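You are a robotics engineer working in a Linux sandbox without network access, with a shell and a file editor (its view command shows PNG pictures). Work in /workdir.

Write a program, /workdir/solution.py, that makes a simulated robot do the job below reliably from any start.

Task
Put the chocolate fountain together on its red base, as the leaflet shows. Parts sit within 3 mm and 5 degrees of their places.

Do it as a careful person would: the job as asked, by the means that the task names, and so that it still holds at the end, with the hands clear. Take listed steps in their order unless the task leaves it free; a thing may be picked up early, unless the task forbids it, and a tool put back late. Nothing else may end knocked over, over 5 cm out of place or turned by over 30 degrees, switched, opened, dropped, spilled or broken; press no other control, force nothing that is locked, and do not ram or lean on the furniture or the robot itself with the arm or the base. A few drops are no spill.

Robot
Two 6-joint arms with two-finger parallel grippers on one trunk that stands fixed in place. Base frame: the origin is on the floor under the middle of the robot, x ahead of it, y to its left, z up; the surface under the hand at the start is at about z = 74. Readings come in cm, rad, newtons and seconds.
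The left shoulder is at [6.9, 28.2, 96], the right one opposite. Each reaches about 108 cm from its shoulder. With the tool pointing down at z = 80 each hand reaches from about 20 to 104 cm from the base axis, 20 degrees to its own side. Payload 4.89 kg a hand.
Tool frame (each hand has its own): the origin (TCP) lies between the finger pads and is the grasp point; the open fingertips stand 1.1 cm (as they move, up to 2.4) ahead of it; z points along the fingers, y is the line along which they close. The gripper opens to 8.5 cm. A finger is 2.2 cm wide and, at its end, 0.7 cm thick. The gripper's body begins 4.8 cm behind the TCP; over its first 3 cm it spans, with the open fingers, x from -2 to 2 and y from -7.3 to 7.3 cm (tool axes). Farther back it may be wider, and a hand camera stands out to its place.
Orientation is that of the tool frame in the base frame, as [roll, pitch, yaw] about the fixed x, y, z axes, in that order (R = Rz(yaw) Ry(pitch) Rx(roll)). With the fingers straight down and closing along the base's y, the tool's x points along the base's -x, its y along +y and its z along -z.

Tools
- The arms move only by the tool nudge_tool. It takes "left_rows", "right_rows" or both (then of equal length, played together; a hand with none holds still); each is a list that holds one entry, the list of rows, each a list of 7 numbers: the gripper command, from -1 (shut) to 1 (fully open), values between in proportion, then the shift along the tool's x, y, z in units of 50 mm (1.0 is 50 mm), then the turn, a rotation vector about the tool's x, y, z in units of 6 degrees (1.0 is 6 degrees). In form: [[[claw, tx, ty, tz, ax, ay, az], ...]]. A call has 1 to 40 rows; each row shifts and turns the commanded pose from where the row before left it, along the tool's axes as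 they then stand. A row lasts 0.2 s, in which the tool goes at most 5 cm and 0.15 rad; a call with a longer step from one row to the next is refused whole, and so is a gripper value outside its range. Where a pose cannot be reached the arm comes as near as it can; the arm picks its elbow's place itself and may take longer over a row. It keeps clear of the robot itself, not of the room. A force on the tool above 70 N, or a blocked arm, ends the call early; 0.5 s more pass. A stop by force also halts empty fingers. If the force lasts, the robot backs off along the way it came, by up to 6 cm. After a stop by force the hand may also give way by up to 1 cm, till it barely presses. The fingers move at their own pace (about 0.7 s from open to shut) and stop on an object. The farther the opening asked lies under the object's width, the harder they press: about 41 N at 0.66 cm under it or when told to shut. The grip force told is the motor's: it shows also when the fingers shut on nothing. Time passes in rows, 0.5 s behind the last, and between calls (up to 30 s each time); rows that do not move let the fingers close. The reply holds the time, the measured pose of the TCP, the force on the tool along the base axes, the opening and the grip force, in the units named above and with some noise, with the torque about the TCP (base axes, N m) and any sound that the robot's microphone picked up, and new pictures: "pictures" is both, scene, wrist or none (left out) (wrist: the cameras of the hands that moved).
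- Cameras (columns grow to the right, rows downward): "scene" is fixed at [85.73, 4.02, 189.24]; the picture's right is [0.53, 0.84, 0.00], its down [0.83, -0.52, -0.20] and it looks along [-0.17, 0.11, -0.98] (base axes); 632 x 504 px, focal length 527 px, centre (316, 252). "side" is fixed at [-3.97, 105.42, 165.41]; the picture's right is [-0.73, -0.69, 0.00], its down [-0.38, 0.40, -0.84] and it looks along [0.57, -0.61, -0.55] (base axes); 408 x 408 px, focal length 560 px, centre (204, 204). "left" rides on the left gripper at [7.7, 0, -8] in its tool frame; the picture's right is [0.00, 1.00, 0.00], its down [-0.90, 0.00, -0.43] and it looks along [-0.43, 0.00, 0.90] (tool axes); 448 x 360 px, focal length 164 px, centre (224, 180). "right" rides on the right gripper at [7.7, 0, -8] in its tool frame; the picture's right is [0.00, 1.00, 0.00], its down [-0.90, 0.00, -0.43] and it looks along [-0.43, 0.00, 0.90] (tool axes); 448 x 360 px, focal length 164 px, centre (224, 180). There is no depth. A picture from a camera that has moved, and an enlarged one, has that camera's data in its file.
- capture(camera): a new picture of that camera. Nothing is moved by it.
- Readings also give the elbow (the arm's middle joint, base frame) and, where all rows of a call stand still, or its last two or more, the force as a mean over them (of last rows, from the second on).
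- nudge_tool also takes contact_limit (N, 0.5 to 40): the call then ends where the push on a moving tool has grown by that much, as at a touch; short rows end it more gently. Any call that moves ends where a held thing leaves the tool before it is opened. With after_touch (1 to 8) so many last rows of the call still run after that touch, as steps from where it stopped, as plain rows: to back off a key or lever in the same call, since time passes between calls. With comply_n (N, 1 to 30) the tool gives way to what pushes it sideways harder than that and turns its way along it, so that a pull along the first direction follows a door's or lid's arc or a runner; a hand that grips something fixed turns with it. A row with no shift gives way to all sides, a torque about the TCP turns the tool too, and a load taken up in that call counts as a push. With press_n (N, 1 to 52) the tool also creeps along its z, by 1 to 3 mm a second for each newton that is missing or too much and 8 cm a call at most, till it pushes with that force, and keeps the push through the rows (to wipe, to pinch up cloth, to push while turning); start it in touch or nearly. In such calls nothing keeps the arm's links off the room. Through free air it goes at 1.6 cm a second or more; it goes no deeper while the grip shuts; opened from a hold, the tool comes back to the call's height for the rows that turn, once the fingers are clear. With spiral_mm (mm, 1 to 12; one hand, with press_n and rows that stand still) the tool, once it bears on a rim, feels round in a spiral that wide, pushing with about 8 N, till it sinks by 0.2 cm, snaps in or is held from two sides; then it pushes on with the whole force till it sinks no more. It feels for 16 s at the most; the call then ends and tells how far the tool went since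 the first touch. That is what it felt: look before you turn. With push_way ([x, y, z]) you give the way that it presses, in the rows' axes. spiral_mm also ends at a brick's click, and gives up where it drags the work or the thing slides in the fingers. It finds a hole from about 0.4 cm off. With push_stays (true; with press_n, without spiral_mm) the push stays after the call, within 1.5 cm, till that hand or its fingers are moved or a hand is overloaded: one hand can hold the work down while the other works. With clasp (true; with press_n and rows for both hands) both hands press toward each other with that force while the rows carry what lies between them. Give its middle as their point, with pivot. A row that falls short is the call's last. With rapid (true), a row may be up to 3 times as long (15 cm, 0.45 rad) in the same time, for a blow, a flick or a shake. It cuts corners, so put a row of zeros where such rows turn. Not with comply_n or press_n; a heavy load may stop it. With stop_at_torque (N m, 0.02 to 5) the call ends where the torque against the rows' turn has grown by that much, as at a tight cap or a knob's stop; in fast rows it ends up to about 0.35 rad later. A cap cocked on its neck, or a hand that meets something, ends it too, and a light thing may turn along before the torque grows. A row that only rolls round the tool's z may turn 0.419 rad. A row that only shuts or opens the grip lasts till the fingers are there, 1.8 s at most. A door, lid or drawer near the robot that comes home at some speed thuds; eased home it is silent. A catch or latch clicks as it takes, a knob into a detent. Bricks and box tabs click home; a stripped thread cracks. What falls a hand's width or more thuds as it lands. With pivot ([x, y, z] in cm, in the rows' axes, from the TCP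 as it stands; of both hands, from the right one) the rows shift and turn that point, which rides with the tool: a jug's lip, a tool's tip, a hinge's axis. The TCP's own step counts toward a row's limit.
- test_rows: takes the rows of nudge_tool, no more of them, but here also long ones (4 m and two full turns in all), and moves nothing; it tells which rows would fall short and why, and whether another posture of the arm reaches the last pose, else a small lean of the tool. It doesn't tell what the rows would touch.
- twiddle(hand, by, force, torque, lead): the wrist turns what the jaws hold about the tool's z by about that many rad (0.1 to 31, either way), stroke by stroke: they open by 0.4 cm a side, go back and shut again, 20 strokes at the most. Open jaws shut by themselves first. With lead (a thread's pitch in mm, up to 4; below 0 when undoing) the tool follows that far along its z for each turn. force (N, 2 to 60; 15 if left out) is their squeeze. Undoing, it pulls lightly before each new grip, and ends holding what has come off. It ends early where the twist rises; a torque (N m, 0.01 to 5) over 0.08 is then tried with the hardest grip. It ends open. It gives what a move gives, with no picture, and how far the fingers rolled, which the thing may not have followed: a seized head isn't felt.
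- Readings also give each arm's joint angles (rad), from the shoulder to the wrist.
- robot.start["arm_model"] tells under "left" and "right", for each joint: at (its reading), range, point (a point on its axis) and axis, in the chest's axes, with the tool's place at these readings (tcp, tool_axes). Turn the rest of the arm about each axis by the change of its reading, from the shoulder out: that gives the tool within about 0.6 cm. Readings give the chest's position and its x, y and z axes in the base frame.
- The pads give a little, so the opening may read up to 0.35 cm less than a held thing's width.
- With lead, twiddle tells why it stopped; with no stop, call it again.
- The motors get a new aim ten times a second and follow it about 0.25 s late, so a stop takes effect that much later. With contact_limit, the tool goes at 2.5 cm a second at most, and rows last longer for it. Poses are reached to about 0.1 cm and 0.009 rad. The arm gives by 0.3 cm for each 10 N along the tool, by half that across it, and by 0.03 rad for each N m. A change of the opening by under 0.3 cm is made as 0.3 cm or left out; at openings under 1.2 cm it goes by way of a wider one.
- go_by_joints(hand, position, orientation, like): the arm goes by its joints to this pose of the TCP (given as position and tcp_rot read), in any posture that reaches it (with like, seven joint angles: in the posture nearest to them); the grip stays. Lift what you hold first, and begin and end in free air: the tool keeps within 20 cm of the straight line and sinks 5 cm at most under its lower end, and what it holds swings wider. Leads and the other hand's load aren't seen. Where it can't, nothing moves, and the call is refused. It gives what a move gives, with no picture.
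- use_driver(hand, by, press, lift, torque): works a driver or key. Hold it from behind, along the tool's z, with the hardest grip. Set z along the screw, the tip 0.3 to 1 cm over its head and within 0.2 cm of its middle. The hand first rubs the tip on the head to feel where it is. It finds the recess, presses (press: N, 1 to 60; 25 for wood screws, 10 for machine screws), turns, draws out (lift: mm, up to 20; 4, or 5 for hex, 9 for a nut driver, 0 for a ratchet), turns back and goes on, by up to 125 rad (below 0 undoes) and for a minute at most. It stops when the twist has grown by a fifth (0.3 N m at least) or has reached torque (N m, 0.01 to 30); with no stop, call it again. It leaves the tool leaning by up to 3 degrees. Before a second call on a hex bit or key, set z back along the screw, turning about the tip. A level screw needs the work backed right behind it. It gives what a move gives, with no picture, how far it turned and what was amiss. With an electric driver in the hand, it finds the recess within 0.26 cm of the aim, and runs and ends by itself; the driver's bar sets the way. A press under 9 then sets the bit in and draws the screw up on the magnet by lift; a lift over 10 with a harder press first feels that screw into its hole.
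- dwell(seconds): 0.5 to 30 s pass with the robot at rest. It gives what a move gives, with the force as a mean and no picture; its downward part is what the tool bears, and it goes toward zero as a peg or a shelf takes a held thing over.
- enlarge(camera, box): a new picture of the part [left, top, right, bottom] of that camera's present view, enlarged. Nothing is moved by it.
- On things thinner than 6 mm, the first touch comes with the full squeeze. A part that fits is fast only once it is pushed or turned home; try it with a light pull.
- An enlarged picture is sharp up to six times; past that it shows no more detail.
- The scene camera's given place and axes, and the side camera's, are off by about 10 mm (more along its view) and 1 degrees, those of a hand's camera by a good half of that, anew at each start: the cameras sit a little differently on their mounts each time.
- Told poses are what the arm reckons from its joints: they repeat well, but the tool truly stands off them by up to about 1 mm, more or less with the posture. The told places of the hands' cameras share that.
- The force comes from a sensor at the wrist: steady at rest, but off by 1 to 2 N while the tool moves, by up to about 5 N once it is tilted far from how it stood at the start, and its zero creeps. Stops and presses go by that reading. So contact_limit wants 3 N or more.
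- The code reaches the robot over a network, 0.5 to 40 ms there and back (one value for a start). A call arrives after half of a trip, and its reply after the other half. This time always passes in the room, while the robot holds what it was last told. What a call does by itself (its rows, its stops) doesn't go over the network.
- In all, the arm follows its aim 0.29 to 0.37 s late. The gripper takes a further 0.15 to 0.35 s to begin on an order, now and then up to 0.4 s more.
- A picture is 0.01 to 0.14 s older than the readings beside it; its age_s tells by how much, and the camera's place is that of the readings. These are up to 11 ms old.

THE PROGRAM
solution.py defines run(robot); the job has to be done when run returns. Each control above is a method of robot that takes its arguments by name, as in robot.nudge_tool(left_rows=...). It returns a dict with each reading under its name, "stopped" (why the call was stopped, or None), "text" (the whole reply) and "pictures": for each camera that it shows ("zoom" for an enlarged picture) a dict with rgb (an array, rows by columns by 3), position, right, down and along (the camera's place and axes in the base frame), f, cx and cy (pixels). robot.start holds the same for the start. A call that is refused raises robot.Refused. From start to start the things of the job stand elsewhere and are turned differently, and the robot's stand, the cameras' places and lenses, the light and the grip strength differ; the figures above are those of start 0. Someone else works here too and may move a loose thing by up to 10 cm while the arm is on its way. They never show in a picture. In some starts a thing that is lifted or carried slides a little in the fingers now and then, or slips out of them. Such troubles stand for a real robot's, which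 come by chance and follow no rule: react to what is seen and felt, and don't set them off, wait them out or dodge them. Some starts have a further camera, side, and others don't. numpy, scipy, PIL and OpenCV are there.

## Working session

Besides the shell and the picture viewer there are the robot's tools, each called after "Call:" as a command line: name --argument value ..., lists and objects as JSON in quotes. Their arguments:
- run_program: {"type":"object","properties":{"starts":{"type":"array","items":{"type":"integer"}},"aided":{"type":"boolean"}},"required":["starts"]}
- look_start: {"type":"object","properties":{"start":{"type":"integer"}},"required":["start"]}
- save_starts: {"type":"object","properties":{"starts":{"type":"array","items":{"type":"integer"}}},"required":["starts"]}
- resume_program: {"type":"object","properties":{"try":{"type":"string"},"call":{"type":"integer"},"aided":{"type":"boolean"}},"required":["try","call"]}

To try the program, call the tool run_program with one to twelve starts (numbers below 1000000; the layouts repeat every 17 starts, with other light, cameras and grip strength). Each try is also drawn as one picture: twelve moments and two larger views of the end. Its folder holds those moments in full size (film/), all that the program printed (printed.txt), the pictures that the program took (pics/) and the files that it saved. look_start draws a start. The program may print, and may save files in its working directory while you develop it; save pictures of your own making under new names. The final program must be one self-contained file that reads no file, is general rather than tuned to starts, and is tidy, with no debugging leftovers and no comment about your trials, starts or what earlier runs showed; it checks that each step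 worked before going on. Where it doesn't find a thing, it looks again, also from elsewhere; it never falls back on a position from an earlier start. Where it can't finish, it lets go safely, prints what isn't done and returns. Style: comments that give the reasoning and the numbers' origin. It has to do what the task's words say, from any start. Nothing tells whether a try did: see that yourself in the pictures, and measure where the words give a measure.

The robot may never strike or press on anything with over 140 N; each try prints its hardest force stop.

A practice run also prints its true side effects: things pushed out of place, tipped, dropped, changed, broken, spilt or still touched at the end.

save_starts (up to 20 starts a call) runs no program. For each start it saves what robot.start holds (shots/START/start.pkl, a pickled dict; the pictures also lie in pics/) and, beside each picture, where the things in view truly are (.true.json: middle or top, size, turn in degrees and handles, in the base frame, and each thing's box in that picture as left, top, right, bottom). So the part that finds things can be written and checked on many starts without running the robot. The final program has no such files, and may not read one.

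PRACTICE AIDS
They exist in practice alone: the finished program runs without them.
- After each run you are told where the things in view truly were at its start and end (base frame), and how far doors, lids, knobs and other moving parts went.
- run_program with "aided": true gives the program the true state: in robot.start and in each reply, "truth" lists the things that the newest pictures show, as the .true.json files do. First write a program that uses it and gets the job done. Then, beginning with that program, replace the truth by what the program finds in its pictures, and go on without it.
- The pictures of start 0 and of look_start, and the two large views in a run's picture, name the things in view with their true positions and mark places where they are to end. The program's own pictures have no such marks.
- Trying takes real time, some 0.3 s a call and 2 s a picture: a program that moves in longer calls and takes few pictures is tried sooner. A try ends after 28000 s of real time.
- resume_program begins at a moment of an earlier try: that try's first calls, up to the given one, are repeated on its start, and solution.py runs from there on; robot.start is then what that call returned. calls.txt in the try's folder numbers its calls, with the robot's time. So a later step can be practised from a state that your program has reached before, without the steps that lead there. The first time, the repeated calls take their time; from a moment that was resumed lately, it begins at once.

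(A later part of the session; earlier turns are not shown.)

```bash
cd /workdir; cat src/60_plan.py src/65_survey.py
```

```text
# ---------------------------------------------------------------------------------------------
# Planning grips and ways
# ---------------------------------------------------------------------------------------------

DOWN = np.diag([1.0, -1.0, -1.0])       # a tool pointing down, its camera toward x
SPINS = Pose(np.zeros((24, 3)), turn(np.radians(np.arange(0, 360, 15))[:, None] * UP))
LIFT = 5.0              # straight up after a grip: the auger's peg is 2 cm long
CRUISE = 95.0           # the tallest loose part ends at 92.6
CARRY = 82.0            # the flat ones end at 80

# tool: the tool's pose in the thing's frame.  width: of the wall that it holds.
Grip = namedtuple("Grip", "tool width cost")


def grips(thing, flipped=False):
    """Ways to hold a thing by its walls, from along its axis to across it; flipped, from below."""
    # A long part is best seen, and hangs best, in line with the tool.  For a ring a lean of
    # 45 degrees puts the camera on its axis, to look through it at what it goes on.
    top = thing.shape.height
    best = 0.0 if top > 8 else np.radians(45)
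    frame = Pose(top * UP, DOWN) if flipped else Pose([0, 0, 0])
    for rank, (radius, low, high) in enumerate(thing.walls):
        if flipped:
            low, high = top - high, top - low
        for lean in np.radians(np.arange(-110, 111, 10)):       # above zero the camera is on top
            axes = turn([0, -lean, 0]) @ DOWN
            # The tips reach past the axis, by less on a wall so thin that they would meet the table.
            past = min(1.1, 0.55 * radius) if abs(lean) > 0.5 else 1.1
            # The pad's lowest corner (it is 2.2 wide) stays 0.25 above the wall's foot.
            height = max((low + high) / 2, low + 0.25 + past * abs(np.cos(lean)) + 1.1 * abs(np.sin(lean)))
            place = height * UP - (fingertip(2 * radius) - past) * axes[:, 2]
            yield Grip(frame @ Pose(place, axes), 2 * radius, 0.3 * rank + 0.8 * abs(lean - best))


def brim_grips(thing):
    """Ways to pinch an overturned tier's wall just inside its rim."""
    slope = 0.35 + 0.055 * thing.shape.radius       # the wider the tier, the flatter its wall
    wall = Pose([thing.shape.radius - 0.15, 0, 0], turn([0, -slope, 0])) @ Pose(0.5 * UP)
    for side, slant in product((-1, 1), np.radians(np.arange(-70, 71, 10))):
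        axes = turn([slant, 0, 0]) @ turn(side * np.pi / 2 * UP)
        yield Grip(wall @ Pose((0.7 - fingertip(0.5)) * axes[:, 2], axes), 0.6, abs(slant))


def gape(grip):
    """The opening for coming and going: 1 cm to spare on each side."""
    return min(grip.width + 2.0, OPEN)


class Planner(Bench):
    def gaps(self, hand, q, balls, obstacles, floor=True):
        """For each row of joint angles: the least gap, beyond the room to keep, to the obstacles."""
        centres, radii, keep = hand.balls(q, balls)
        gaps = np.full(centres.shape[:2], 50.0)
        if floor:
            beside = (np.abs(self.board.into(centres)[..., :2]) - BOARD_HALF - 0.5).max(-1)
            gaps = np.minimum(centres[..., 2] - TABLE, np.maximum(centres[..., 2] - BOARD, beside))
        for shape, pose in obstacles:
            gaps = np.minimum(gaps, shape.distance(pose.into(centres)))
        return (gaps - radii - keep).min(1)

    def strangers(self, hand, *but):
        """The things, and the other arm's hand and forearm at rest, as obstacles for this hand."""
        other = self.hands[hand is self.hands[0]]
        centres = np.vstack([other.rest.out(np.outer([-2, -12, -22, -32], UP)),
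                             other.frames(other.joints(other.rest)[0])[1][0, :9:2]])
        obstacles = self.others(*but) + [(Balls(centres, 11.0), Pose([0, 0, 0]))]
        if any(thing.fell and not thing.pose for thing in self.things.values()):
            # Till a fallen part is found, it may stick out of the basin anywhere.
            obstacles.append((Balls(np.outer([12, 20], UP), 12.0), self.things["base"].pose))
        return obstacles

    def stance(self, hand, thing, grip, pose, rise, like=None):
        """The best (cost, tool pose) for this grip on the thing at pose, or None.

        The open hand has to come and go, and the shut one to go straight up by rise.
        """
        across = unit(np.cross(pose.z, UP + [1e-3, 0, 0]))      # so that one spin closes level
        tools = Pose(pose.p, np.c_[np.cross(across, pose.z), across, pose.z]) @ SPINS @ grip.tool
        ways = ([backed_off(tools, by) for by in (0, 1.5, 4, BACK_OFF)]
                + [tools.shifted(by * UP) for by in np.linspace(0, rise, 4)])
        q, slack = map(np.array, zip(*map(hand.joints, ways)))
        slack, tilt = slack.min(0), np.abs(tools.R[:, 2, 1])
        fit_for = np.flatnonzero((slack > 0) & (tilt < 0.8))
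        # The part and the stack that it goes on are measured closely; the rest less so.
        near = [thing] + [other for other in self.things.values() if other.seated and other.pose
                          and np.linalg.norm((other.pose.p - pose.p)[:2]) < 2]
        stack, itself = [(other.shape, other.pose) for other in near[1:]], [(thing.shape, pose)]
        wide, shut = hand_balls(gape(grip)), hand_balls(grip.width + 0.3)
        if hand.load is thing:
            itself = []
        checks = [(0, shut, stack + itself), (0, wide, stack + itself), (1, wide, stack + itself),
                  (2, wide, stack + itself), (5, shut, stack), (6, shut, stack), (7, shut, stack)]
        for way, balls, obstacles in checks:
            if len(fit_for):
                fit_for = fit_for[self.gaps(hand, q[way, fit_for], balls, obstacles) > 0]
        if not len(fit_for):
            return None
        gaps = self.gaps(hand, q[[0, 2, 3, 5, 7]][:, fit_for].reshape(-1, 6), wide,
                         self.strangers(hand, *near), False).reshape(5, -1).min(0)
        behind_pads = self.gaps(hand, q[0, fit_for], wide[wide[:, 4] > 0.2], stack + itself)
        costs = 0.0 if like is None else np.linalg.norm(tools.R[fit_for] - like.R, axis=(1, 2))
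        costs += (2.0 * np.exp(-gaps / 0.8) + np.exp(-behind_pads / 0.4)
                 + 0.6 * np.exp(-slack[fit_for] / 0.15) + tilt[fit_for]
                 + 0.08 * np.abs(q[0, fit_for] - hand.q)[:, 3:].sum(1)
                 + 0.02 * np.maximum(-hand.side * pose.p[1], 0) + 99 * (gaps < 0.1))
        return (costs.min(), tools[fit_for[costs.argmin()]]) if costs.min() < 99 else None

    def holds(self, thing, pose, rise, choices):
        """The cost of each of the choices (hand, grip) that can hold the thing at pose."""
        costs = {}
        for hand, grip in choices:
            # Held far from its middle, a lying part swings down between the pads; not so the light auger.
            lever = abs(grip.tool.p[2] - thing.shape.middle[2]) * np.sin(angle(pose.z, UP))
            stance = (lever < 5.0 or thing.name == "auger") and self.stance(hand, thing, grip, pose, rise)
            if stance:
                costs[hand, grip] = stance[0] + 0.25 * lever
        return costs

    def seat_of(self, thing):
        seat = SEATS[thing.name]
        return Pose(self.things[seat.guide].pose.p + seat.height * UP)

    def clearing(self, thing):
        """How far a thing has to go straight up before it may go sideways."""
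        way = self.seat_of(thing).p - thing.pose.p
        on_stack = np.linalg.norm(way[:2]) < 2.5
        return max(LIFT, on_stack * (way[2] + SEATS[thing.name].free + 2.0))

    def resting_places(self, thing):
        """Poses in which the thing could be put down, at a few open spots within easy reach."""
        leans = thing.righting if thing.overturned else [lean for lean in thing.rests if lean < OVERTURNED]
        spots = self.table(3.0, 12.0).reshape(-1, 3)
        spots = spots[(self.floor(spots, 10.0) == self.floor(spots, -10.0)) & (spots[:, 0] > 42)]
        room = np.min([shape.distance(pose.into(spots + 2 * UP)) for shape, pose in self.others(thing)], 0)
        merit = np.minimum(room, 16) - 0.1 * np.hypot(spots[:, 0] - 60, spots[:, 1] - 0.5 * thing.middle[1])
        for index in best_apart(spots[room > 5], merit[room > 5], 3, 15.0):
            for lean in leans:
                for way in np.radians(np.arange(0, 360, 30 if lean else 360)):
                    yield posed(thing.shape, spots[room > 5][index] + thing.shape.level(lean) * UP,
                                np.sin(lean) * heading(way) + np.cos(lean) * UP)

    def plan(self, thing, taken=None):
        """The hand and the grip to take a thing with, and a stopover unless that grip can seat it.

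        taken: the (hand, grip) that it already hangs in; then it is the stopover that is wanted.
        """
        def cheapest(first, second):
            return min(((first[choice] + second[choice] + choice[1].cost, choice)
                        for choice in first if choice in second), key=lambda item: item[0],
                       default=(np.inf, None))

        choices = list(product(self.hands, grips(thing)))
        goal = self.holds(thing, self.seat_of(thing), SEATS[thing.name].free + 2.0, choices)
        if thing.overturned:
            choices += product(self.hands, brim_grips(thing) if "tier" in thing.name else grips(thing, True))
        start = {taken: 0.0} if taken else self.holds(thing, thing.pose, self.clearing(thing), choices)
        best = (*cheapest(start, goal), None)
        for pose in self.resting_places(thing) if start and best[1] is None else ():
            cost, choice = cheapest(start, self.holds(thing, pose, LIFT, start))
            if cost < best[0]:
                # An overturned part may take two stopovers, so any step toward upright will do.
                cost += (2 * angle(pose.z, UP) if thing.overturned
                         else cheapest(self.holds(thing, pose, LIFT, goal), goal)[0])
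                if cost < best[0]:
                    best = cost, choice, pose
        if best[1] is None:
            raise Mishap(f"no hand can take the {thing.name} to its seat")
        return (*best[1], best[2])

    def filling(self, hand):
        """The balls of the hand and of what it holds."""
        balls = hand_balls(hand.opening)
        if hand.load:
            load = hand.load.shape.balls()
            balls = np.vstack([balls, np.c_[hand.held.out(load[:, :3]), load[:, 3:]]])
        return balls

    def route(self, hand, goal):
        """The corners, as joint angles, of a clear way to the goal: up, across and down."""
        balls, obstacles = self.filling(hand), self.strangers(hand, hand.load)
        first, last = hand.joints(hand.aim)[0], hand.joints(goal)[0]
        ends = self.gaps(hand, np.array([first, last]), balls, obstacles)

        def cost(way):
            """Its length, with narrow places counted many times over."""
            q = np.vstack([np.linspace(a, b, 16) for a, b in zip(way, way[1:])])
            tools, gaps = hand.frames(q)[0], self.gaps(hand, q, balls, obstacles)
            # Near its ends a way may be as narrow as it is there.
            needed = np.minimum.reduce([np.full(len(q), 1.5)] + [
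                end - 0.3 + 0.1 * np.linalg.norm(tools.p - pose.p, axis=1)
                for end, pose in zip(ends, (hand.aim, goal))])
            steps = np.linalg.norm(np.diff(tools.p, axis=0), axis=1)
            price = 1 + 20 * np.exp(-np.maximum(gaps, 0) / 1.5)
            if hand.load:       # should it fall, the lower the better
                price += 0.15 * ((tools @ hand.held @ Pose(hand.load.shape.middle)).p[:, 2] - TABLE)
            return steps @ price[1:] + 1e6 * (gaps < needed).any()

        def raised(pose, height):
            """With all of the hand above height: straight up, or aside if room or reach demand it."""
            rise = max(height - (pose.out(balls[:, :3])[:, 2] - balls[:, 3]).min(), 0)
            asides = np.vstack([np.outer([0, 4, 8, 14, 20], unit(hand.shoulder - pose.p)),
                                5 * heading(np.arange(6) * np.pi / 3)])
            q, slack = hand.joints(Pose(pose.p + rise * UP + asides, np.tile(pose.R, (len(asides), 1, 1))))
            start = hand.joints(pose)[0]
            return min(q[slack > -0.05], key=lambda top: cost([start, top]), default=start)

        heights = [CARRY, CARRY + 6] * bool(hand.load) + [CRUISE, CRUISE + 8, CRUISE + 16, CRUISE + 26]
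        ups, downs = ([raised(pose, height) for height in heights] for pose in (hand.aim, goal))
        ways = [[first, up, down, last] for up in ups for down in downs]
        ways += [[first, up, (up + down) / 2 - [0, 0.3, 0, 0, 0, 0], down, last] for up, down in zip(ups, downs)]
        back = (hand.aim.p - goal.p) * [1, 1, 0]
        if np.linalg.norm(back) < 16:
            ways.append([first, last])
        if hand.load:
            # To a high goal a load may stay low, and rise beside the stack.
            for far in (9, 14, 19):
                beside = goal.shifted(min(far, np.linalg.norm(back)) * unit(back))
                low = beside.shifted(min(hand.frames(ups[0])[0].p[0, 2] - goal.p[2], 0) * UP)
                (high, low), slack = hand.joints(Pose([beside.p, low.p], [goal.R] * 2))
                if slack.min() > 0:
                    ways += [[first, ups[0], high, last], [first, ups[0], low, high, last]]
        best = min(ways, key=cost)
        if cost(best) > 1e6:
            raise Mishap(f"the {hand.name} arm has no clear way")
        return best

    def go(self, hand, goal, before_descent=None):
        """Move a hand through free air, the other one being out of the way."""
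        for other in self.hands:
            if other is not hand and goal is not hand.rest:
                self.go(other, other.rest)
        far, askew = hand.aim.gap(goal)
        if far > 0.3 or askew > 0.02:
            way = self.route(hand, goal)
            if before_descent and len(way) > 2:
                hand.by_joints(way[:-1])
                before_descent()
                way = way[-2:]
            hand.by_joints(way)
# ---------------------------------------------------------------------------------------------
# Looking round
# ---------------------------------------------------------------------------------------------

# How far a thing may be from where it is expected: sideways, in height (cm) and in lean (rad).
CLOSE, NEAR, FAR = (0.25, 0.25, 0.03), (0.6, 0.6, 0.08), (1.5, 1.0, 0.08)

# told: the camera's pose as the robot tells it.  seen: the thing's pose in the camera's frame.
Sighting = namedtuple("Sighting", "camera told thing seen")


def adjust(sightings, base):
    """Set the cameras' mounts and the things' poses so that the sightings agree.

    Returns each sighting's misfit, in units of what is usual.
    """
    cameras = list({sighting.camera: None for sighting in sightings})
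    things = list({sighting.thing: None for sighting in sightings})

    def unpack(x):
        poses = Pose(x[0::2], turn(x[1::2]))
        return ({camera: poses[i] for i, camera in enumerate(cameras)},
                {thing: poses[-1 - i].shifted(thing.middle) for i, thing in enumerate(things)})

    def misfits(x):
        mounts, middles = unpack(x.reshape(-1, 3))
        rows = []
        for camera, told, thing, seen in sightings:
            due = (told @ mounts[camera]).inverse() @ middles[thing]
            middle = seen.out(thing.shape.middle)
            off, sight = due.p - middle, unit(middle)
            # The direction to a thing is told better than its distance, and better from near.
            across, along, lean = (0.06, 0.15, 0.008) if camera.hand else (0.1, 1.5, 0.04)
            rows.append(np.r_[np.cross(sight, off) / across, sight @ off / along, (due.z - seen.z) / lean])
        return np.array(rows)

    def all_misfits(x):
        mounts, middles = unpack(x.reshape(-1, 3))
        # The mounts are off by about 1 cm and 1 degree; the base stands flat on the board.
        usual = np.tile([2.0, 2.0, 2.0, 0.03, 0.03, 0.03], len(cameras)), np.full(6 * len(things), 50.0)
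        flat = middles.get(base, Pose(base.middle))
        return np.r_[misfits(x).ravel(), x / np.concatenate(usual), flat.z[:2] / 0.003,
                     (flat.p[2] - BOARD - base.shape.middle[2]) / 0.06]

    x = np.zeros(6 * (len(cameras) + len(things)))
    for loss in ("soft_l1", "cauchy"):
        x = least_squares(all_misfits, x, loss=loss, f_scale=1.5, x_scale="jac", max_nfev=40).x
    worst = np.abs(misfits(x)).max(1)
    mounts, middles = unpack(x.reshape(-1, 3))
    for camera, mount in mounts.items():
        camera.mount = mount
    for thing, middle in middles.items():
        thing.pose = posed(thing.shape, middle.p, middle.z)
    return worst


class Surveyor(Planner):
    looks = 0       # counts the searches by hand, so that each one is made from other places

    def stack(self):
        return [thing for thing in self.things.values() if thing.seated]

    def loose(self):
        return [self.things[name] for name in BY_SIZE if not self.things[name].seated]

    def shift_stack(self, by):
        for thing in self.stack():
            thing.pose = thing.pose.shifted(by * [1, 1, 0])

    def find_stack(self, cameras):
        """Look for the stack within a shove's length of its place, by its widest part."""
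        widest = max(self.stack(), key=lambda thing: thing.shape.radius)
        grid = np.mgrid[-11:11:0.4, -11:11:0.4, 0:1].reshape(3, -1).T + widest.middle
        for camera in cameras:
            picture = camera.picture(self.covers(), grid, widest.shape.radius)
            for _, guess in sweep(picture, widest.shape, 0.0, grid) if picture else []:
                shift = guess.p - widest.pose.p
                self.shift_stack(shift)
                pose, support = self.measure(camera, widest, widest.pose, (0.5, 0.2, 0.01))
                self.shift_stack(pose.p - widest.pose.p if support > SURE else -shift)
                if support > SURE:
                    return True
        return False

    def park(self):
        for hand in self.hands:
            self.go(hand, hand.rest)

    def map_table(self, picture):
        self.board = find_board(picture)
        if self.board is None:
            raise Mishap("the board is not to be seen")
        leaflet = self.things["leaflet"]
        leaflet.pose = find_leaflet(picture, leaflet.shape, self.colours(picture)[1], self.board)

    def survey(self):
        """With the arms out of the way, check every thing's place and look for the lost ones."""
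        self.park()
        picture = self.scene.picture(self.covers())
        if self.find_stack([self.scene]):
            # Only the part that went on last can have been knocked off by itself.
            last = self.stack()[-1]
            if last.name in SEATS and self.measure(self.scene, last, last.pose, CLOSE)[1] < GONE:
                last.pose, last.seated, last.fell = None, False, True
        for thing in self.loose():
            if thing.pose and self.measure(self.scene, thing, thing.pose, CLOSE)[1] < SURE:
                thing.pose = None
            if thing.fell and not thing.pose:       # it may have fallen on to its guide
                pose, support = self.measure(self.scene, thing, self.seat_of(thing).shifted(UP), (0.6, 2.5, 0.1))
                thing.pose = pose if support > SURE + 0.1 else None
        self.search(picture, [thing for thing in self.loose() if not thing.fell])
        self.search(picture, self.loose(), [SURE + 0.07])

    def look_for(self, thing):
        """Look for a part with the hands' cameras: at the stack, then over each half of the table.

        Having fallen it may lie on or against other things, at any lean.
        """
        thing.pose, thing.fell = None, True
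        self.looks += 1
        around = np.mgrid[-11:11:0.5, -11:11:0.5, 0:1].reshape(3, -1).T
        tops = [top.middle - UP + around[np.linalg.norm(around, axis=1) < top.shape.radius + 2]
                for top in self.stack()[1:] or self.stack() if top.shape.radius > 4]
        hands = self.hands[::-1] if self.looks % 2 else self.hands
        places = [(hand, tops[-1].mean(0), tops) for hand in hands]
        places += [(hand, self.board.out([0, 35 * hand.side, 0]), []) for hand in hands]
        for hand, target, tops in places:
            tools = self.viewpoints(hand, target, 3)
            if not tools:
                continue
            self.go(hand, tools[self.looks % 3])
            picture = hand.camera.picture(self.covers())
            patches = self.search(picture, [thing], [SURE + 0.07])
            patches += [(hand.camera.picture(picture.covers, spots, 6.0), spots) for spots in tops]
            guesses = []
            for close_up, spots in patches if not thing.pose else ():
                if close_up and len(spots) > 15:
                    close_up.rub_out(self.others())
                    guesses += [(*guess, hand.camera) for guess in scatter(close_up, thing.shape, spots)]
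            thing.pose = thing.pose or self.confirm(thing, guesses, SURE)
            if thing.pose:
                return
        raise Mishap(f"the {thing.name} is not to be seen")

    def viewpoints(self, hand, target, count=5):
        """Poses of the tool, turned as differently as may be, from which the camera sees the target."""
        leans = np.array([(x, y, 0) for x in (-0.4, 0, 0.4) for y in (-0.4, 0, 0.4)])
        axes = (SPINS.R[:, None] @ turn(leans) @ DOWN).reshape(-1, 3, 3)
        cameras = Pose(np.zeros((len(axes), 3)), axes) @ hand.camera.on_tool
        for far in (30, 35, 40, 45, 50):        # the nearest that leaves some choice
            places = target - far * cameras.z - cameras.p
            places[:, 2] = np.maximum(places[:, 2], CRUISE + 5)
            q, slack = hand.joints(Pose(places, axes))
            free = ((slack > 0.1) & (np.abs(q[:, 5]) < 1.3)
                    & (self.gaps(hand, q, hand_balls(OPEN), self.strangers(hand)) > 3))
            if free.sum() >= 10:
                break
        else:
            return []
        tools, q = Pose(places[free], axes[free]), q[free]
        chosen = [np.abs(q - hand.q).sum(1).argmin()]
        while len(chosen) < count:
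            apart = np.linalg.norm(tools.R[:, None] - tools.R[chosen], axis=(2, 3))
            apart += 1.5 * np.linalg.norm(tools.z[:, None] - tools.z[chosen], axis=2)
            chosen.append(apart.min(1).argmax())
        return [tools[i] for i in sorted(chosen, key=lambda i: q[i, 5] * np.sign(-q[chosen[0], 5]))]

    def calibrate(self):
        """Learn how the cameras truly sit, by looking at the three largest things from all sides."""
        def sight(camera):
            for thing in marks:
                pose, support = self.measure(camera, thing, thing.pose, FAR)
                if support > SURE:
                    view = camera.view()
                    sightings.append(Sighting(camera, view.told, thing, view.pose.inverse() @ pose))

        self.park()
        picture = self.scene.picture(self.covers())
        self.map_table(picture)
        base, marks, sightings = self.things["base"], [self.things[name] for name in BY_SIZE[:3]], []
        for thing in marks:
            thing.pose = None
        self.search(picture, marks)
        if not all(thing.pose for thing in marks):
            raise Mishap("the base, the basin or the large tier is not to be seen")
        sight(self.scene)
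        for hand in self.hands:
            for tool in self.viewpoints(hand, base.middle):
                self.go(hand, tool)
                sight(hand.camera)
        misfits = adjust(sightings, base)
        self.map_table(picture)     # anew, now that the fixed camera's true place is known
        for hand in self.hands:
            views = {sighting.told.p.tobytes() for sighting, misfit in zip(sightings, misfits)
                     if sighting.camera is hand.camera and misfit < 4}
            if len(views) < 4:
                raise Mishap(f"the {hand.name} camera's views do not agree")

    def see(self, hand, thing, spreads):
        """The pose of a thing in the hand's camera, sought ever farther from where it was."""
        best, most = None, FAINT
        for spread in spreads:
            pose, support = self.measure(hand.camera, thing, thing.pose, spread)
            middle = pose.out(thing.shape.middle)
            if support > (most if np.linalg.norm((middle - thing.middle)[:2]) < 0.6 else SURE):
                best, most = posed(thing.shape, middle, pose.z, thing.pose), support
            if most > SURE:
                break
        if best is None:
            raise Mishap(f"the {hand.name} hand does not see the {thing.name}")
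        return best if thing is hand.load else self.settled(thing, best, hand.camera)

    def check_neighbours(self, hand, goal, but):
        """Anything that a shove of 10 cm could have put in the hand's way must still be in its place."""
        covers = self.covers()
        for thing in self.loose():
            if not thing.pose or thing is but or self.gaps(
                    hand, hand.joints(goal)[0], self.filling(hand), [(thing.shape, thing.pose)], False) > 10:
                continue
            shares = {camera: camera.view(covers=covers).share(thing.shape, thing.pose, self.others(thing))
                      for camera in (hand.camera, self.scene)}
            cameras = [camera for camera, share in shares.items() if share > 0.6]
            if cameras and all(self.measure(camera, thing, thing.pose, NEAR)[1] < GONE for camera in cameras):
                raise Mishap(f"the {thing.name} has been moved")
```

```bash
cd /workdir; cat src/70_job.py; cat dev/debug.py dev/lab2.py
```

```text
# ---------------------------------------------------------------------------------------------
# The job
# ---------------------------------------------------------------------------------------------

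TOUCH = 4.0     # N: the force reading is off by up to 2 N while the tool moves
TRIES = 10      # for each part


class Job(Surveyor):
    def __init__(self, robot):
        super().__init__(robot)
        self.setbacks = 0       # since a part was last taken up or seated
        # A picture that makes no sense can also upset the arithmetic.
        self.troubles = Mishap, robot.Refused, ValueError

    def begin(self):
        if self.board is None:
            # The hands start well above all the parts, and their way to the rest leads upward.
            for hand in self.hands:
                hand.by_joints([hand.q, hand.joints(hand.rest)[0]])
        self.calibrate()
        self.things["base"].seated = True
        self.survey()

    def fetch(self, hand, thing, grip):
        """Take a thing up, unless a close look shows that it is on its seat."""
        rise = self.clearing(thing)
        tool = self.stance(hand, thing, grip, thing.pose, rise)[1]
        self.go(hand, backed_off(tool), lambda: self.check_neighbours(hand, tool, thing))
        hand.gape = gape(grip)
        hand.set_opening(hand.gape)
        thing.pose = self.see(hand, thing, (NEAR, FAR))
        if self.sits(thing):
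            return
        stance = self.stance(hand, thing, grip, thing.pose, rise, tool)
        if stance is None:
            raise Mishap(f"the {thing.name} does not lie as planned")
        tool, planned = stance[1], thing.pose
        self.go(hand, backed_off(tool))
        hand.straight(backed_off(tool, 3.5))
        # A last look from near, which also shows if it has been moved meanwhile.
        thing.pose = self.see(hand, thing, (CLOSE, NEAR))
        tool = thing.pose @ planned.inverse() @ tool
        hand.straight(backed_off(tool, 2.7))
        if hand.straight(tool, 0.5, contact_limit=2 * TOUCH):
            hand.straight(backed_off(tool, 3.5))
            raise Mishap(f"the fingers met something on the way to the {thing.name}")
        hand.set_opening(0.0)
        if abs(hand.opening - grip.width) > min(0.6, grip.width - 0.05):
            hand.let_go()
            raise Mishap(f"the fingers did not close on the {thing.name}")
        hand.take(thing)
        self.setbacks = 0
        if hand.straight(hand.aim.shifted(rise * UP), 1.0):
            raise Mishap(f"the {thing.name} did not come up")

    def see_load(self, hand):
        """Measure how the load sits in the fingers."""
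        load = hand.load
        try:
            load.pose = self.see(hand, load, (CLOSE, (0.5, 0.5, 0.2)))
        except Mishap:
            # It may have slid between the pads, swung about the line that joins them, or nestled to them.
            moves = np.random.default_rng(0).uniform(-1, 1, (80000, 6)) * [2.0, 0.3, 2.0, 0.3, 2.0, 0.0]
            poses = hand.pose @ Pose(moves[:, :3], turn(moves[:, 3:])) @ hand.held
            load.pose = shortlist(hand.camera.picture(self.covers()), load.shape,
                                  (poses @ Pose(load.shape.middle)).p, poses.z,
                                  (0.3, 0.3, 0.5 / load.shape.reach), 100)[0][1]
            load.pose = self.see(hand, load, (NEAR, FAR))
        hand.held = hand.pose.inverse() @ load.pose

    def see_guide(self, hand, spread):
        """Measure where the load has to go on; that part's height and plumb axis are known."""
        seat = SEATS[hand.load.name]
        guide, entry = self.things[seat.guide], (seat.height + seat.tight + seat.mouth) * UP
        pose, support = self.measure(hand.camera, guide, guide.pose, (spread, 0.1, 0.003))
        shift = pose.out(entry) - guide.pose.out(entry)
        # Past the load little of it shows, so an unexpected shift needs better support.
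        seen = support > SURE + 0.15 * (np.linalg.norm(shift[:2]) > 1.7 * spread)
        if seen:
            self.shift_stack(shift)
        return seen

    def lookout(self, hand, hover):
        """The pose at or beside hover from which the load hides least of its guide."""
        load, guide = hand.load, self.things[SEATS[hand.load.name].guide]
        asides = np.vstack([far * heading(np.arange(8) * np.pi / 4) for far in (4, 8, 12)] + [0 * UP])
        fingers, balls, obstacles = hand_balls(hand.opening), self.filling(hand), self.strangers(hand, load)

        def share(aside):
            tool = hover.shifted(aside)
            q, slack = hand.joints(tool)
            if aside.any() and (slack < 0 or self.gaps(hand, q, balls, obstacles) < 1.0):
                return -1.0
            view = hand.camera.view(tool, [(Balls(fingers[:, :3], fingers[:, 3]), tool)])
            return view.share(guide.shape, guide.pose, self.others(load, guide) + [(load.shape, tool @ hand.held)])

        shares = np.array([share(aside) for aside in asides])
        merits = shares / max(shares.max(), 0.01) - 0.04 * np.linalg.norm(asides, axis=1)
        return hover.shifted(asides[merits.argmax()])

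    def to_seat(self, load):
        """The way from the mouth of the load's bore to where that will be on the seat."""
        mouth = SEATS[load.name].mouth * UP
        return self.seat_of(load).out(mouth) - load.pose.out(mouth)

    def steer(self, hand, height, aside=0.0, step=2.0, **options):
        """Take the load to this height over its seat.

        The arm stays a steady millimetre or so off its aim, so the step is reckoned from the readings.
        """
        return hand.straight(hand.aim.shifted(self.to_seat(hand.load) + aside + height * UP), step, **options)

    def line_up(self, hand, height):
        """Look at the load and its guide, and bring it plumb over that, at this height over its seat."""
        load = hand.load
        for _ in range(4):
            self.see_load(hand)
            self.see_guide(hand, 0.15)
            way, lean = self.to_seat(load), angle(load.pose.z, UP)
            if lean > 0.3:
                break
            if lean > 0.012 or np.linalg.norm(way[:2]) > 0.2 or height + way[2] > -0.5:
                # The arm ends most exactly after a straight stretch, so all else comes before that.
                plumb = hand.aim.turned(swing(load.pose.z, UP), load.pose.out(SEATS[load.name].mouth * UP))
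                if hand.straight(plumb.shifted(way + (height + 0.8) * UP), 1.5):
                    break
            if lean < 0.04 and np.linalg.norm(way[:2]) < 0.4 and not self.steer(hand, height):
                return
        raise Mishap(f"the {load.name} does not come in line with its seat")

    def slide_on(self, hand):
        """Lower the load through the narrow part of its way.  If it bears on the rim, try beside."""
        load, tight = hand.load, SEATS[hand.load.name].tight
        rings = [far * heading(np.arange(count) * 2 * np.pi / count) for far, count in ((0.1, 6), (0.2, 10))]
        for aside in np.vstack([0 * UP, *rings]):
            if aside.any():
                self.steer(hand, tight + 1.2, aside)
                self.steer(hand, tight + 0.5, aside)
            free = hand.force
            # The arm gives, so going 3.5 mm too far presses with no more than some 15 N.
            if self.steer(hand, tight - 0.35, aside, 0.5):
                break
            if (hand.force - free)[2] < TOUCH:
                down = hand.aim.shifted(self.to_seat(load)[2] * UP)
                if not (hand.straight(down.shifted(0.4 * UP), 0.45, contact_limit=2 * TOUCH)
                        or hand.straight(down.shifted(-0.8 * UP), 0.2, contact_limit=TOUCH)):
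                    raise Mishap(f"the {load.name} meets no seat")
                if self.to_seat(load)[2] > -0.4:
                    return
            # An early touch may also mean that the load has slid in the fingers.
            self.see_load(hand)
            if self.to_seat(load)[2] > -0.3:
                return
        raise Mishap(f"the {load.name} does not go down on its seat")

    def seat(self, hand, tool):
        """Put the load on its seat, which takes the tool to about this pose, and see that it sits."""
        thing, seat = hand.load, SEATS[hand.load.name]
        self.go(hand, self.lookout(hand, tool.shifted((seat.free + 2.8) * UP)))
        if not (self.see_guide(hand, 0.3) or self.see_guide(hand, 1.0)):
            self.find_stack([hand.camera, self.scene])
            raise Mishap(f"the {seat.guide} was not where it had been")
        self.line_up(hand, seat.free + 2.0)
        if self.steer(hand, seat.tight + 1.3, 0.0, 0.5, contact_limit=TOUCH):
            raise Mishap(f"the {thing.name} caught on something")
        self.line_up(hand, seat.tight + 0.5)
        self.slide_on(hand)
        hand.let_go()
        thing.pose = self.see(hand, thing, (CLOSE, NEAR))
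        if not self.sits(thing):
            raise Mishap(f"the {thing.name} does not sit right")

    def sits(self, thing):
        """Count the thing as seated if it is seen at its seat.

        The guides leave it 1 mm of play; if it has caught on one, it stands over 1 cm too high.
        """
        off = thing.middle - self.seat_of(thing).out(thing.shape.middle)
        if np.linalg.norm(off[:2]) < 0.35 and abs(off[2]) < 0.5 and angle(thing.pose.z, UP) < np.radians(4):
            thing.pose, thing.seated, self.setbacks = self.seat_of(thing).shifted(off * [1, 1, 0]), True, 0
        return thing.seated

    def put_down(self, hand, grip, pose):
        thing = hand.load
        tool = self.stance(hand, thing, grip, pose, LIFT)[1]
        self.go(hand, tool.shifted(LIFT * UP), lambda: self.check_neighbours(hand, tool, thing))
        self.see_load(hand)
        tool = posed(thing.shape, pose.out(thing.shape.middle), pose.z, thing.pose) @ hand.held.inverse()
        hand.straight(tool.shifted(1.5 * UP))
        hand.straight(tool.shifted(-0.8 * UP), 0.25, contact_limit=TOUCH)
        hand.let_go()
        if min(abs(angle(pose.z, UP) - rest) for rest in thing.rests) < 0.01:
            thing.pose = self.see(hand, thing, (NEAR, FAR))
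        else:
            self.survey()       # it has tipped over

    def set_down_by_touch(self, hand):
        above = hand.load.pose.out(hand.load.shape.hull())[:, 2].min() - TABLE
        hand.straight(hand.aim.shifted(-(above + 3.0) * UP), 0.45, contact_limit=TOUCH)
        hand.let_go()

    def work_on(self, thing):
        """Take a part as far toward its seat as one grip allows."""
        if thing.name == "base":
            return self.begin()
        if not any(hand.load for hand in self.hands):
            if not thing.pose or self.setbacks > 1:
                self.look_for(thing)
            hand, grip, _ = self.plan(thing)
            self.fetch(hand, thing, grip)
        for hand in self.hands:
            if hand.load:
                self.see_load(hand)
                grip = Grip(hand.held.inverse(), hand.opening, 0.0)
                stance = self.stance(hand, thing, grip, self.seat_of(thing), SEATS[thing.name].free + 2.0)
                if stance and self.setbacks < 3:
                    self.seat(hand, stance[1])
                else:
                    self.put_down(*self.plan(thing, (hand, grip)))

    def recover(self):
        """After a mishap: lift a load clear of the stack, or else look round afresh."""
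        self.setbacks += 1
        for hand in self.hands:
            if hand.load and self.setbacks < 5:
                hand.straight(hand.aim.shifted(self.clearing(hand.load) * UP), 0.5, contact_limit=3 * TOUCH)
                return
            if hand.load:
                self.set_down_by_touch(hand)
        if self.stack():
            self.survey()

    def to_do(self):
        return [self.things[name] for name in ("base", *SEATS) if not self.things[name].seated]

    def assemble(self):
        """Work on the first part that is not in place, till none is left or it has had its tries."""
        tries, troubled = Counter(), False
        while self.to_do() and tries[self.to_do()[0]] < TRIES:
            tries[self.to_do()[0]] += 1
            try:
                if troubled:
                    self.recover()
                troubled = False
                self.work_on(self.to_do()[0])
                if not self.to_do():
                    self.survey()       # the last look, with the hands clear
            except self.troubles as mishap:
                print(f"Setback: {mishap}.")
                troubled = True

    def withdraw(self):
        """Set down by touch what is still held, and get the hands clear."""
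        for hand in self.hands:
            if hand.load:
                self.set_down_by_touch(hand)
        self.park()


def run(robot):
    job = Job(robot)
    job.assemble()
    try:
        job.withdraw()
    except job.troubles as mishap:
        print(f"The hands may not be clear: {mishap}.")
    missing = ", ".join(thing.name for thing in job.to_do() if thing.name in SEATS)
    print(f"Not in place: {missing}." if missing else "The fountain is put together.")
import time as _time, pickle as _pickle, traceback as _tb
np.set_printoptions(precision=2, suppress=True, linewidth=200)
_log_file = open("log.txt", "w")
_state = {"t": 0.0, "n": 0, "truth": {}, "calls": 0, "job": None}
_NAMES = {'fountain base': 'base', 'fountain basin': 'basin', 'spiral auger': 'auger', 'fountain column': 'column', 'large fountain tier': 'large tier', 'medium fountain tier': 'medium tier', 'small fountain tier': 'small tier', 'fountain crown': 'crown'}


def _log(*a):
    print(f"[{_state['t']:6.1f} c{_state['calls']}]", *a, file=_log_file, flush=True)


class _Spy:
    def __init__(self, robot):
        self._r = robot
        self.start, self.Refused = robot.start, robot.Refused

    def __getattr__(self, name):
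        f = getattr(self._r, name)

        def call(**kw):
            r = f(**kw)
            _state["calls"] += 1
            _state["t"] = r.get("t", _state["t"])
            _state["last"] = r
            if r.get("truth"):
                tr = r["truth"]
                tr = tr["things"] if isinstance(tr, dict) else tr
                _state["truth"] = {_NAMES.get(t["name"]): t for t in tr}
            if r.get("stopped"):
                _log("   STOPPED", r["stopped"])
            for line in r.get("text", "").splitlines():
                if "sound" in line.lower() or "heard" in line.lower():
                    _log("   SOUND", line[:200])
            return r
        return call


def _draw(pic, shape, pose, others):
    im = pic.rgb.copy()
    u, n = pic.trace(*pic.edges(shape, pose, others, 7.0))
    if len(u):
        w, wo = pic.nearest_edges(u, n, 2)
        for p, ok in zip(u, (wo > .3) & (np.abs(w) < 1.25)):
            cv2.circle(im, tuple((p * 16).astype(int).tolist()), 14, (0, 255, 0) if ok else (255, 0, 255), -1, cv2.LINE_AA, 4)
    return im, len(u)


_pin_down = pin_down


def pin_down(picture, shape, expected, spread, others=()):
    pose, support = _pin_down(picture, shape, expected, spread, others)
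    _state["n"] += 1
    name = next((t.name for t in _state["job"].things.values() if t.shape is shape), "other")
    im, count = _draw(picture, shape, pose, others)
    cv2.imwrite(f"m{_state['n']:03d}.jpg", im[..., ::-1])
    mid = pose.out(shape.middle)
    tr = _state["truth"].get(name)
    extra = f" ERR {mid - tr['centre']} tilt {tr['tilt']}" if tr else ""
    _log(f"  m{_state['n']:03d} {picture.camera.name} {name} s={support:.2f} n={count} sp={spread[0]} mid={mid} d={mid - expected.out(shape.middle)} ax={100 * pose.z}{extra}")
    names = {id(t.shape): t.name for t in _state["job"].things.values()}
    _pickle.dump(dict(name=name, cam=picture.camera.name, call=_state["calls"], told=(picture.told.p, picture.told.R), mount=(picture.camera.mount.p, picture.camera.mount.R),
                      f=picture.f, centre=picture.centre, png=cv2.imencode(".png", picture.rgb)[1], expected=(expected.p, expected.R), pose=(pose.p, pose.R), spread=spread, support=support,
                      others=[(names.get(id(s)), p.p, p.R) for s, p in others], covers=[(p.out(b.centres), b.radii) for b, p in picture.covers], truth=tr), _meas_file)
    _meas_file.flush()
    return pose, support


_meas_file = open("meas.pkl", "wb")
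_follow = Hand.follow


def _follow_logged(self, poses, **options):
    want = poses[-1]
    r = _follow(self, poses, **options)
    _log(f"   {self.name} {len(poses)} rows {options or ''} at {self.pose.p} off {10 * (self.pose.p - want.p)}mm rot {1000 * turn_vector(self.pose.R @ want.R.T)} F {self.force} open {self.opening:.2f} {(r or '')[:25]}", f"miss {10 * _state['job'].to_seat(self.load)}" if self.load else "")
    return r


Hand.follow = _follow_logged


def _trace(cls, name):
    f = getattr(cls, name)

    def traced(self, *a, **k):
        _state["job"] = self
        _log(name.upper(), *[getattr(x, "name", x if isinstance(x, (int, float)) else "") for x in a])
        t = _time.process_time()
        try:
            r = f(self, *a, **k)
        except Mishap as e:
            _log("MISHAP in", name, e)
            raise
        if name == "plan":
            _log("  plan:", r[0].name, round(np.degrees(np.arctan2(r[1].tool.z[0], -r[1].tool.z[2]))), r[1].width, r[2] and (r[2].p, r[2].z), f"cpu {_time.process_time() - t:.1f}")
        return r
    setattr(cls, name, traced)


for _n in ("begin", "survey", "calibrate", "plan", "fetch", "seat", "line_up", "slide_on", "find_stack", "look_for", "put_down", "recover", "check_neighbours", "park"):
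    if hasattr(Job, _n):
        _trace(Job, _n)
_adjust = adjust


def adjust(sightings, base):
    r = _adjust(sightings, base)
    _log("misfits", r)
    for c in {s.camera for s in sightings}:
        _log("mount", c.name, c.mount.p, 1000 * turn_vector(c.mount.R))
    for t in {s.thing for s in sightings}:
        _log("mark", t.name, t.middle, 100 * t.pose.z)
    return r


_run = run


def run(robot):
    try:
        _run(_Spy(robot))
    except Exception:
        _log(_tb.format_exc())
        print(_tb.format_exc()[-600:])
    _log("END")


_state_file = open("states.pkl", "wb")


def _pp(p):
    return None if p is None else (p.p.copy(), p.R.copy())


def _dump_state(job, at):
    _pickle.dump(dict(call=_state["calls"], t=_state["t"], at=at, board=_pp(job.board), setbacks=job.setbacks, looks=job.looks,
                      things={n: (_pp(t.pose), t.seated, t.fell) for n, t in job.things.items()},
                      mounts={c.name: _pp(c.mount) for c in [job.scene] + [h.camera for h in job.hands]},
                      hands=[dict(pose=_pp(h.pose), aim=_pp(h.aim), held=_pp(h.held), load=h.load and h.load.name,
                                  plain={k: getattr(h, k) for k in ("q", "opening", "force", "asked", "gape", "thinnest")}) for h in job.hands]), _state_file)
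    _state_file.flush()


def _dumping(name):
    f = getattr(Job, name)

    def dumped(self, *a, **k):
        _dump_state(self, name)
        try:
            return f(self, *a, **k)
        except Mishap:
            raise
        except Exception:
            _log("CRASH", _tb.format_exc())
            print("CRASH")
            raise
    setattr(Job, name, dumped)


_dumping("work_on")
_dumping("recover")
_init = Job.__init__


def _init_saving(self, robot):
    start = {k: v for k, v in robot.start.items() if k not in ("pictures", "truth")}
    start["pictures"] = {n: {k: (np.shape(v) if k == "rgb" else v) for k, v in p.items()} for n, p in robot.start["pictures"].items()}
    _pickle.dump(start, open("start.pkl", "wb"))
    _init(self, robot)


Job.__init__ = _init_saving
# ---- righting lab: overturns the ring parts on purpose
_rng = np.random.default_rng()
_lab = {"flipped": set(), "done": set(), "n": 0}
_H = {"large tier": 10.95, "medium tier": 15.55, "small tier": 19.85, "crown": 23.9}


def _peek(job, thing, tag, near):
    p = job.scene.picture([], near[None], 11.0)
    _lab["n"] += 1
    cv2.imwrite(f"p{_lab['n']:03d}.jpg", p.rgb[..., ::-1])
    tr = _state["truth"].get(thing.name)
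    _log(f"PEEK p{_lab['n']:03d}", tag, thing.name, tr and (tr["centre"], tr["tilt"]))


def _lab_let_go(self):
    job, thing = _state["job"], self.load
    watch = thing is not None and thing.pose is not None
    near = watch and thing.middle
    self.load = None
    if watch:
        _log("RELEASE pinch in thing", thing.pose.into(self.pose.p), "height over middle", round(self.pose.p[2] - thing.middle[2], 1), "tool z", self.pose.z, "y", self.pose.R[:, 1], "axis", thing.pose.z)
        _peek(job, thing, "held", near)
    self.set_opening(self.gape)
    if watch:
        _peek(job, thing, "opened", near)
    self.straight(backed_off(self.aim, 2.0), 0.7)
    if watch:
        _peek(job, thing, "2cm", near)
    self.straight(backed_off(self.aim, BACK_OFF - 2.0))
    if watch:
        _peek(job, thing, "off", near)


Hand.let_go = _lab_let_go


def _lab_seat(self, hand, tool):
    thing = hand.load
    grip = Grip(hand.held.inverse(), hand.opening, 0.0)
    if thing.name in _lab["flipped"]:
        _lab["done"].add(thing.name)
        pose = next(p for p in self.resting_places(thing) if self.stance(hand, thing, grip, p, LIFT))
        return self.put_down(hand, grip, pose)
    _lab["flipped"].add(thing.name)
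    for _ in range(300):
        lean = _rng.uniform(2.0, 2.7)
        pose = posed(thing.shape, thing.middle * [1, 1, 0] + [_rng.normal() * 3, _rng.normal() * 3, 84 + _rng.uniform(0, 4)], np.sin(lean) * heading(_rng.uniform(0, 7)) + np.cos(lean) * UP)
        st = self.stance(hand, thing, grip, pose, 1.0)
        if st:
            self.go(hand, st[1])
            break
    _log("LAB drop", thing.name, thing.middle, "lean", round(angle(thing.pose.z, UP), 2))
    thing.pose, thing.fell = None, True
    hand.let_go()
    raise Mishap("lab drop")


Job.seat = _lab_seat
Job.seat_of = lambda self, thing: Pose(self.things["base"].pose.p + _H[thing.name] * UP)


def _lab_assemble(self):
    self.begin()
    for name in _rng.permutation(list(_H))[:3]:
        thing, troubled, n = self.things[name], False, 0
        self.setbacks = 0
        while name not in _lab["done"] and n < 7:
            n += 1
            try:
                if troubled:
                    self.recover()
                troubled = False
                self.work_on(thing)
            except self.troubles as mishap:
                _log("Setback:", mishap)
                troubled = True
        print(name, "RIGHTED" if name in _lab["done"] else "GAVE UP", n, end="; ")
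        _log("LAB end", name, name in _lab["done"], n)
        self.withdraw()
        thing.fell = False
    print()


Job.assemble = _lab_assemble
Job.to_do = lambda self: []
```

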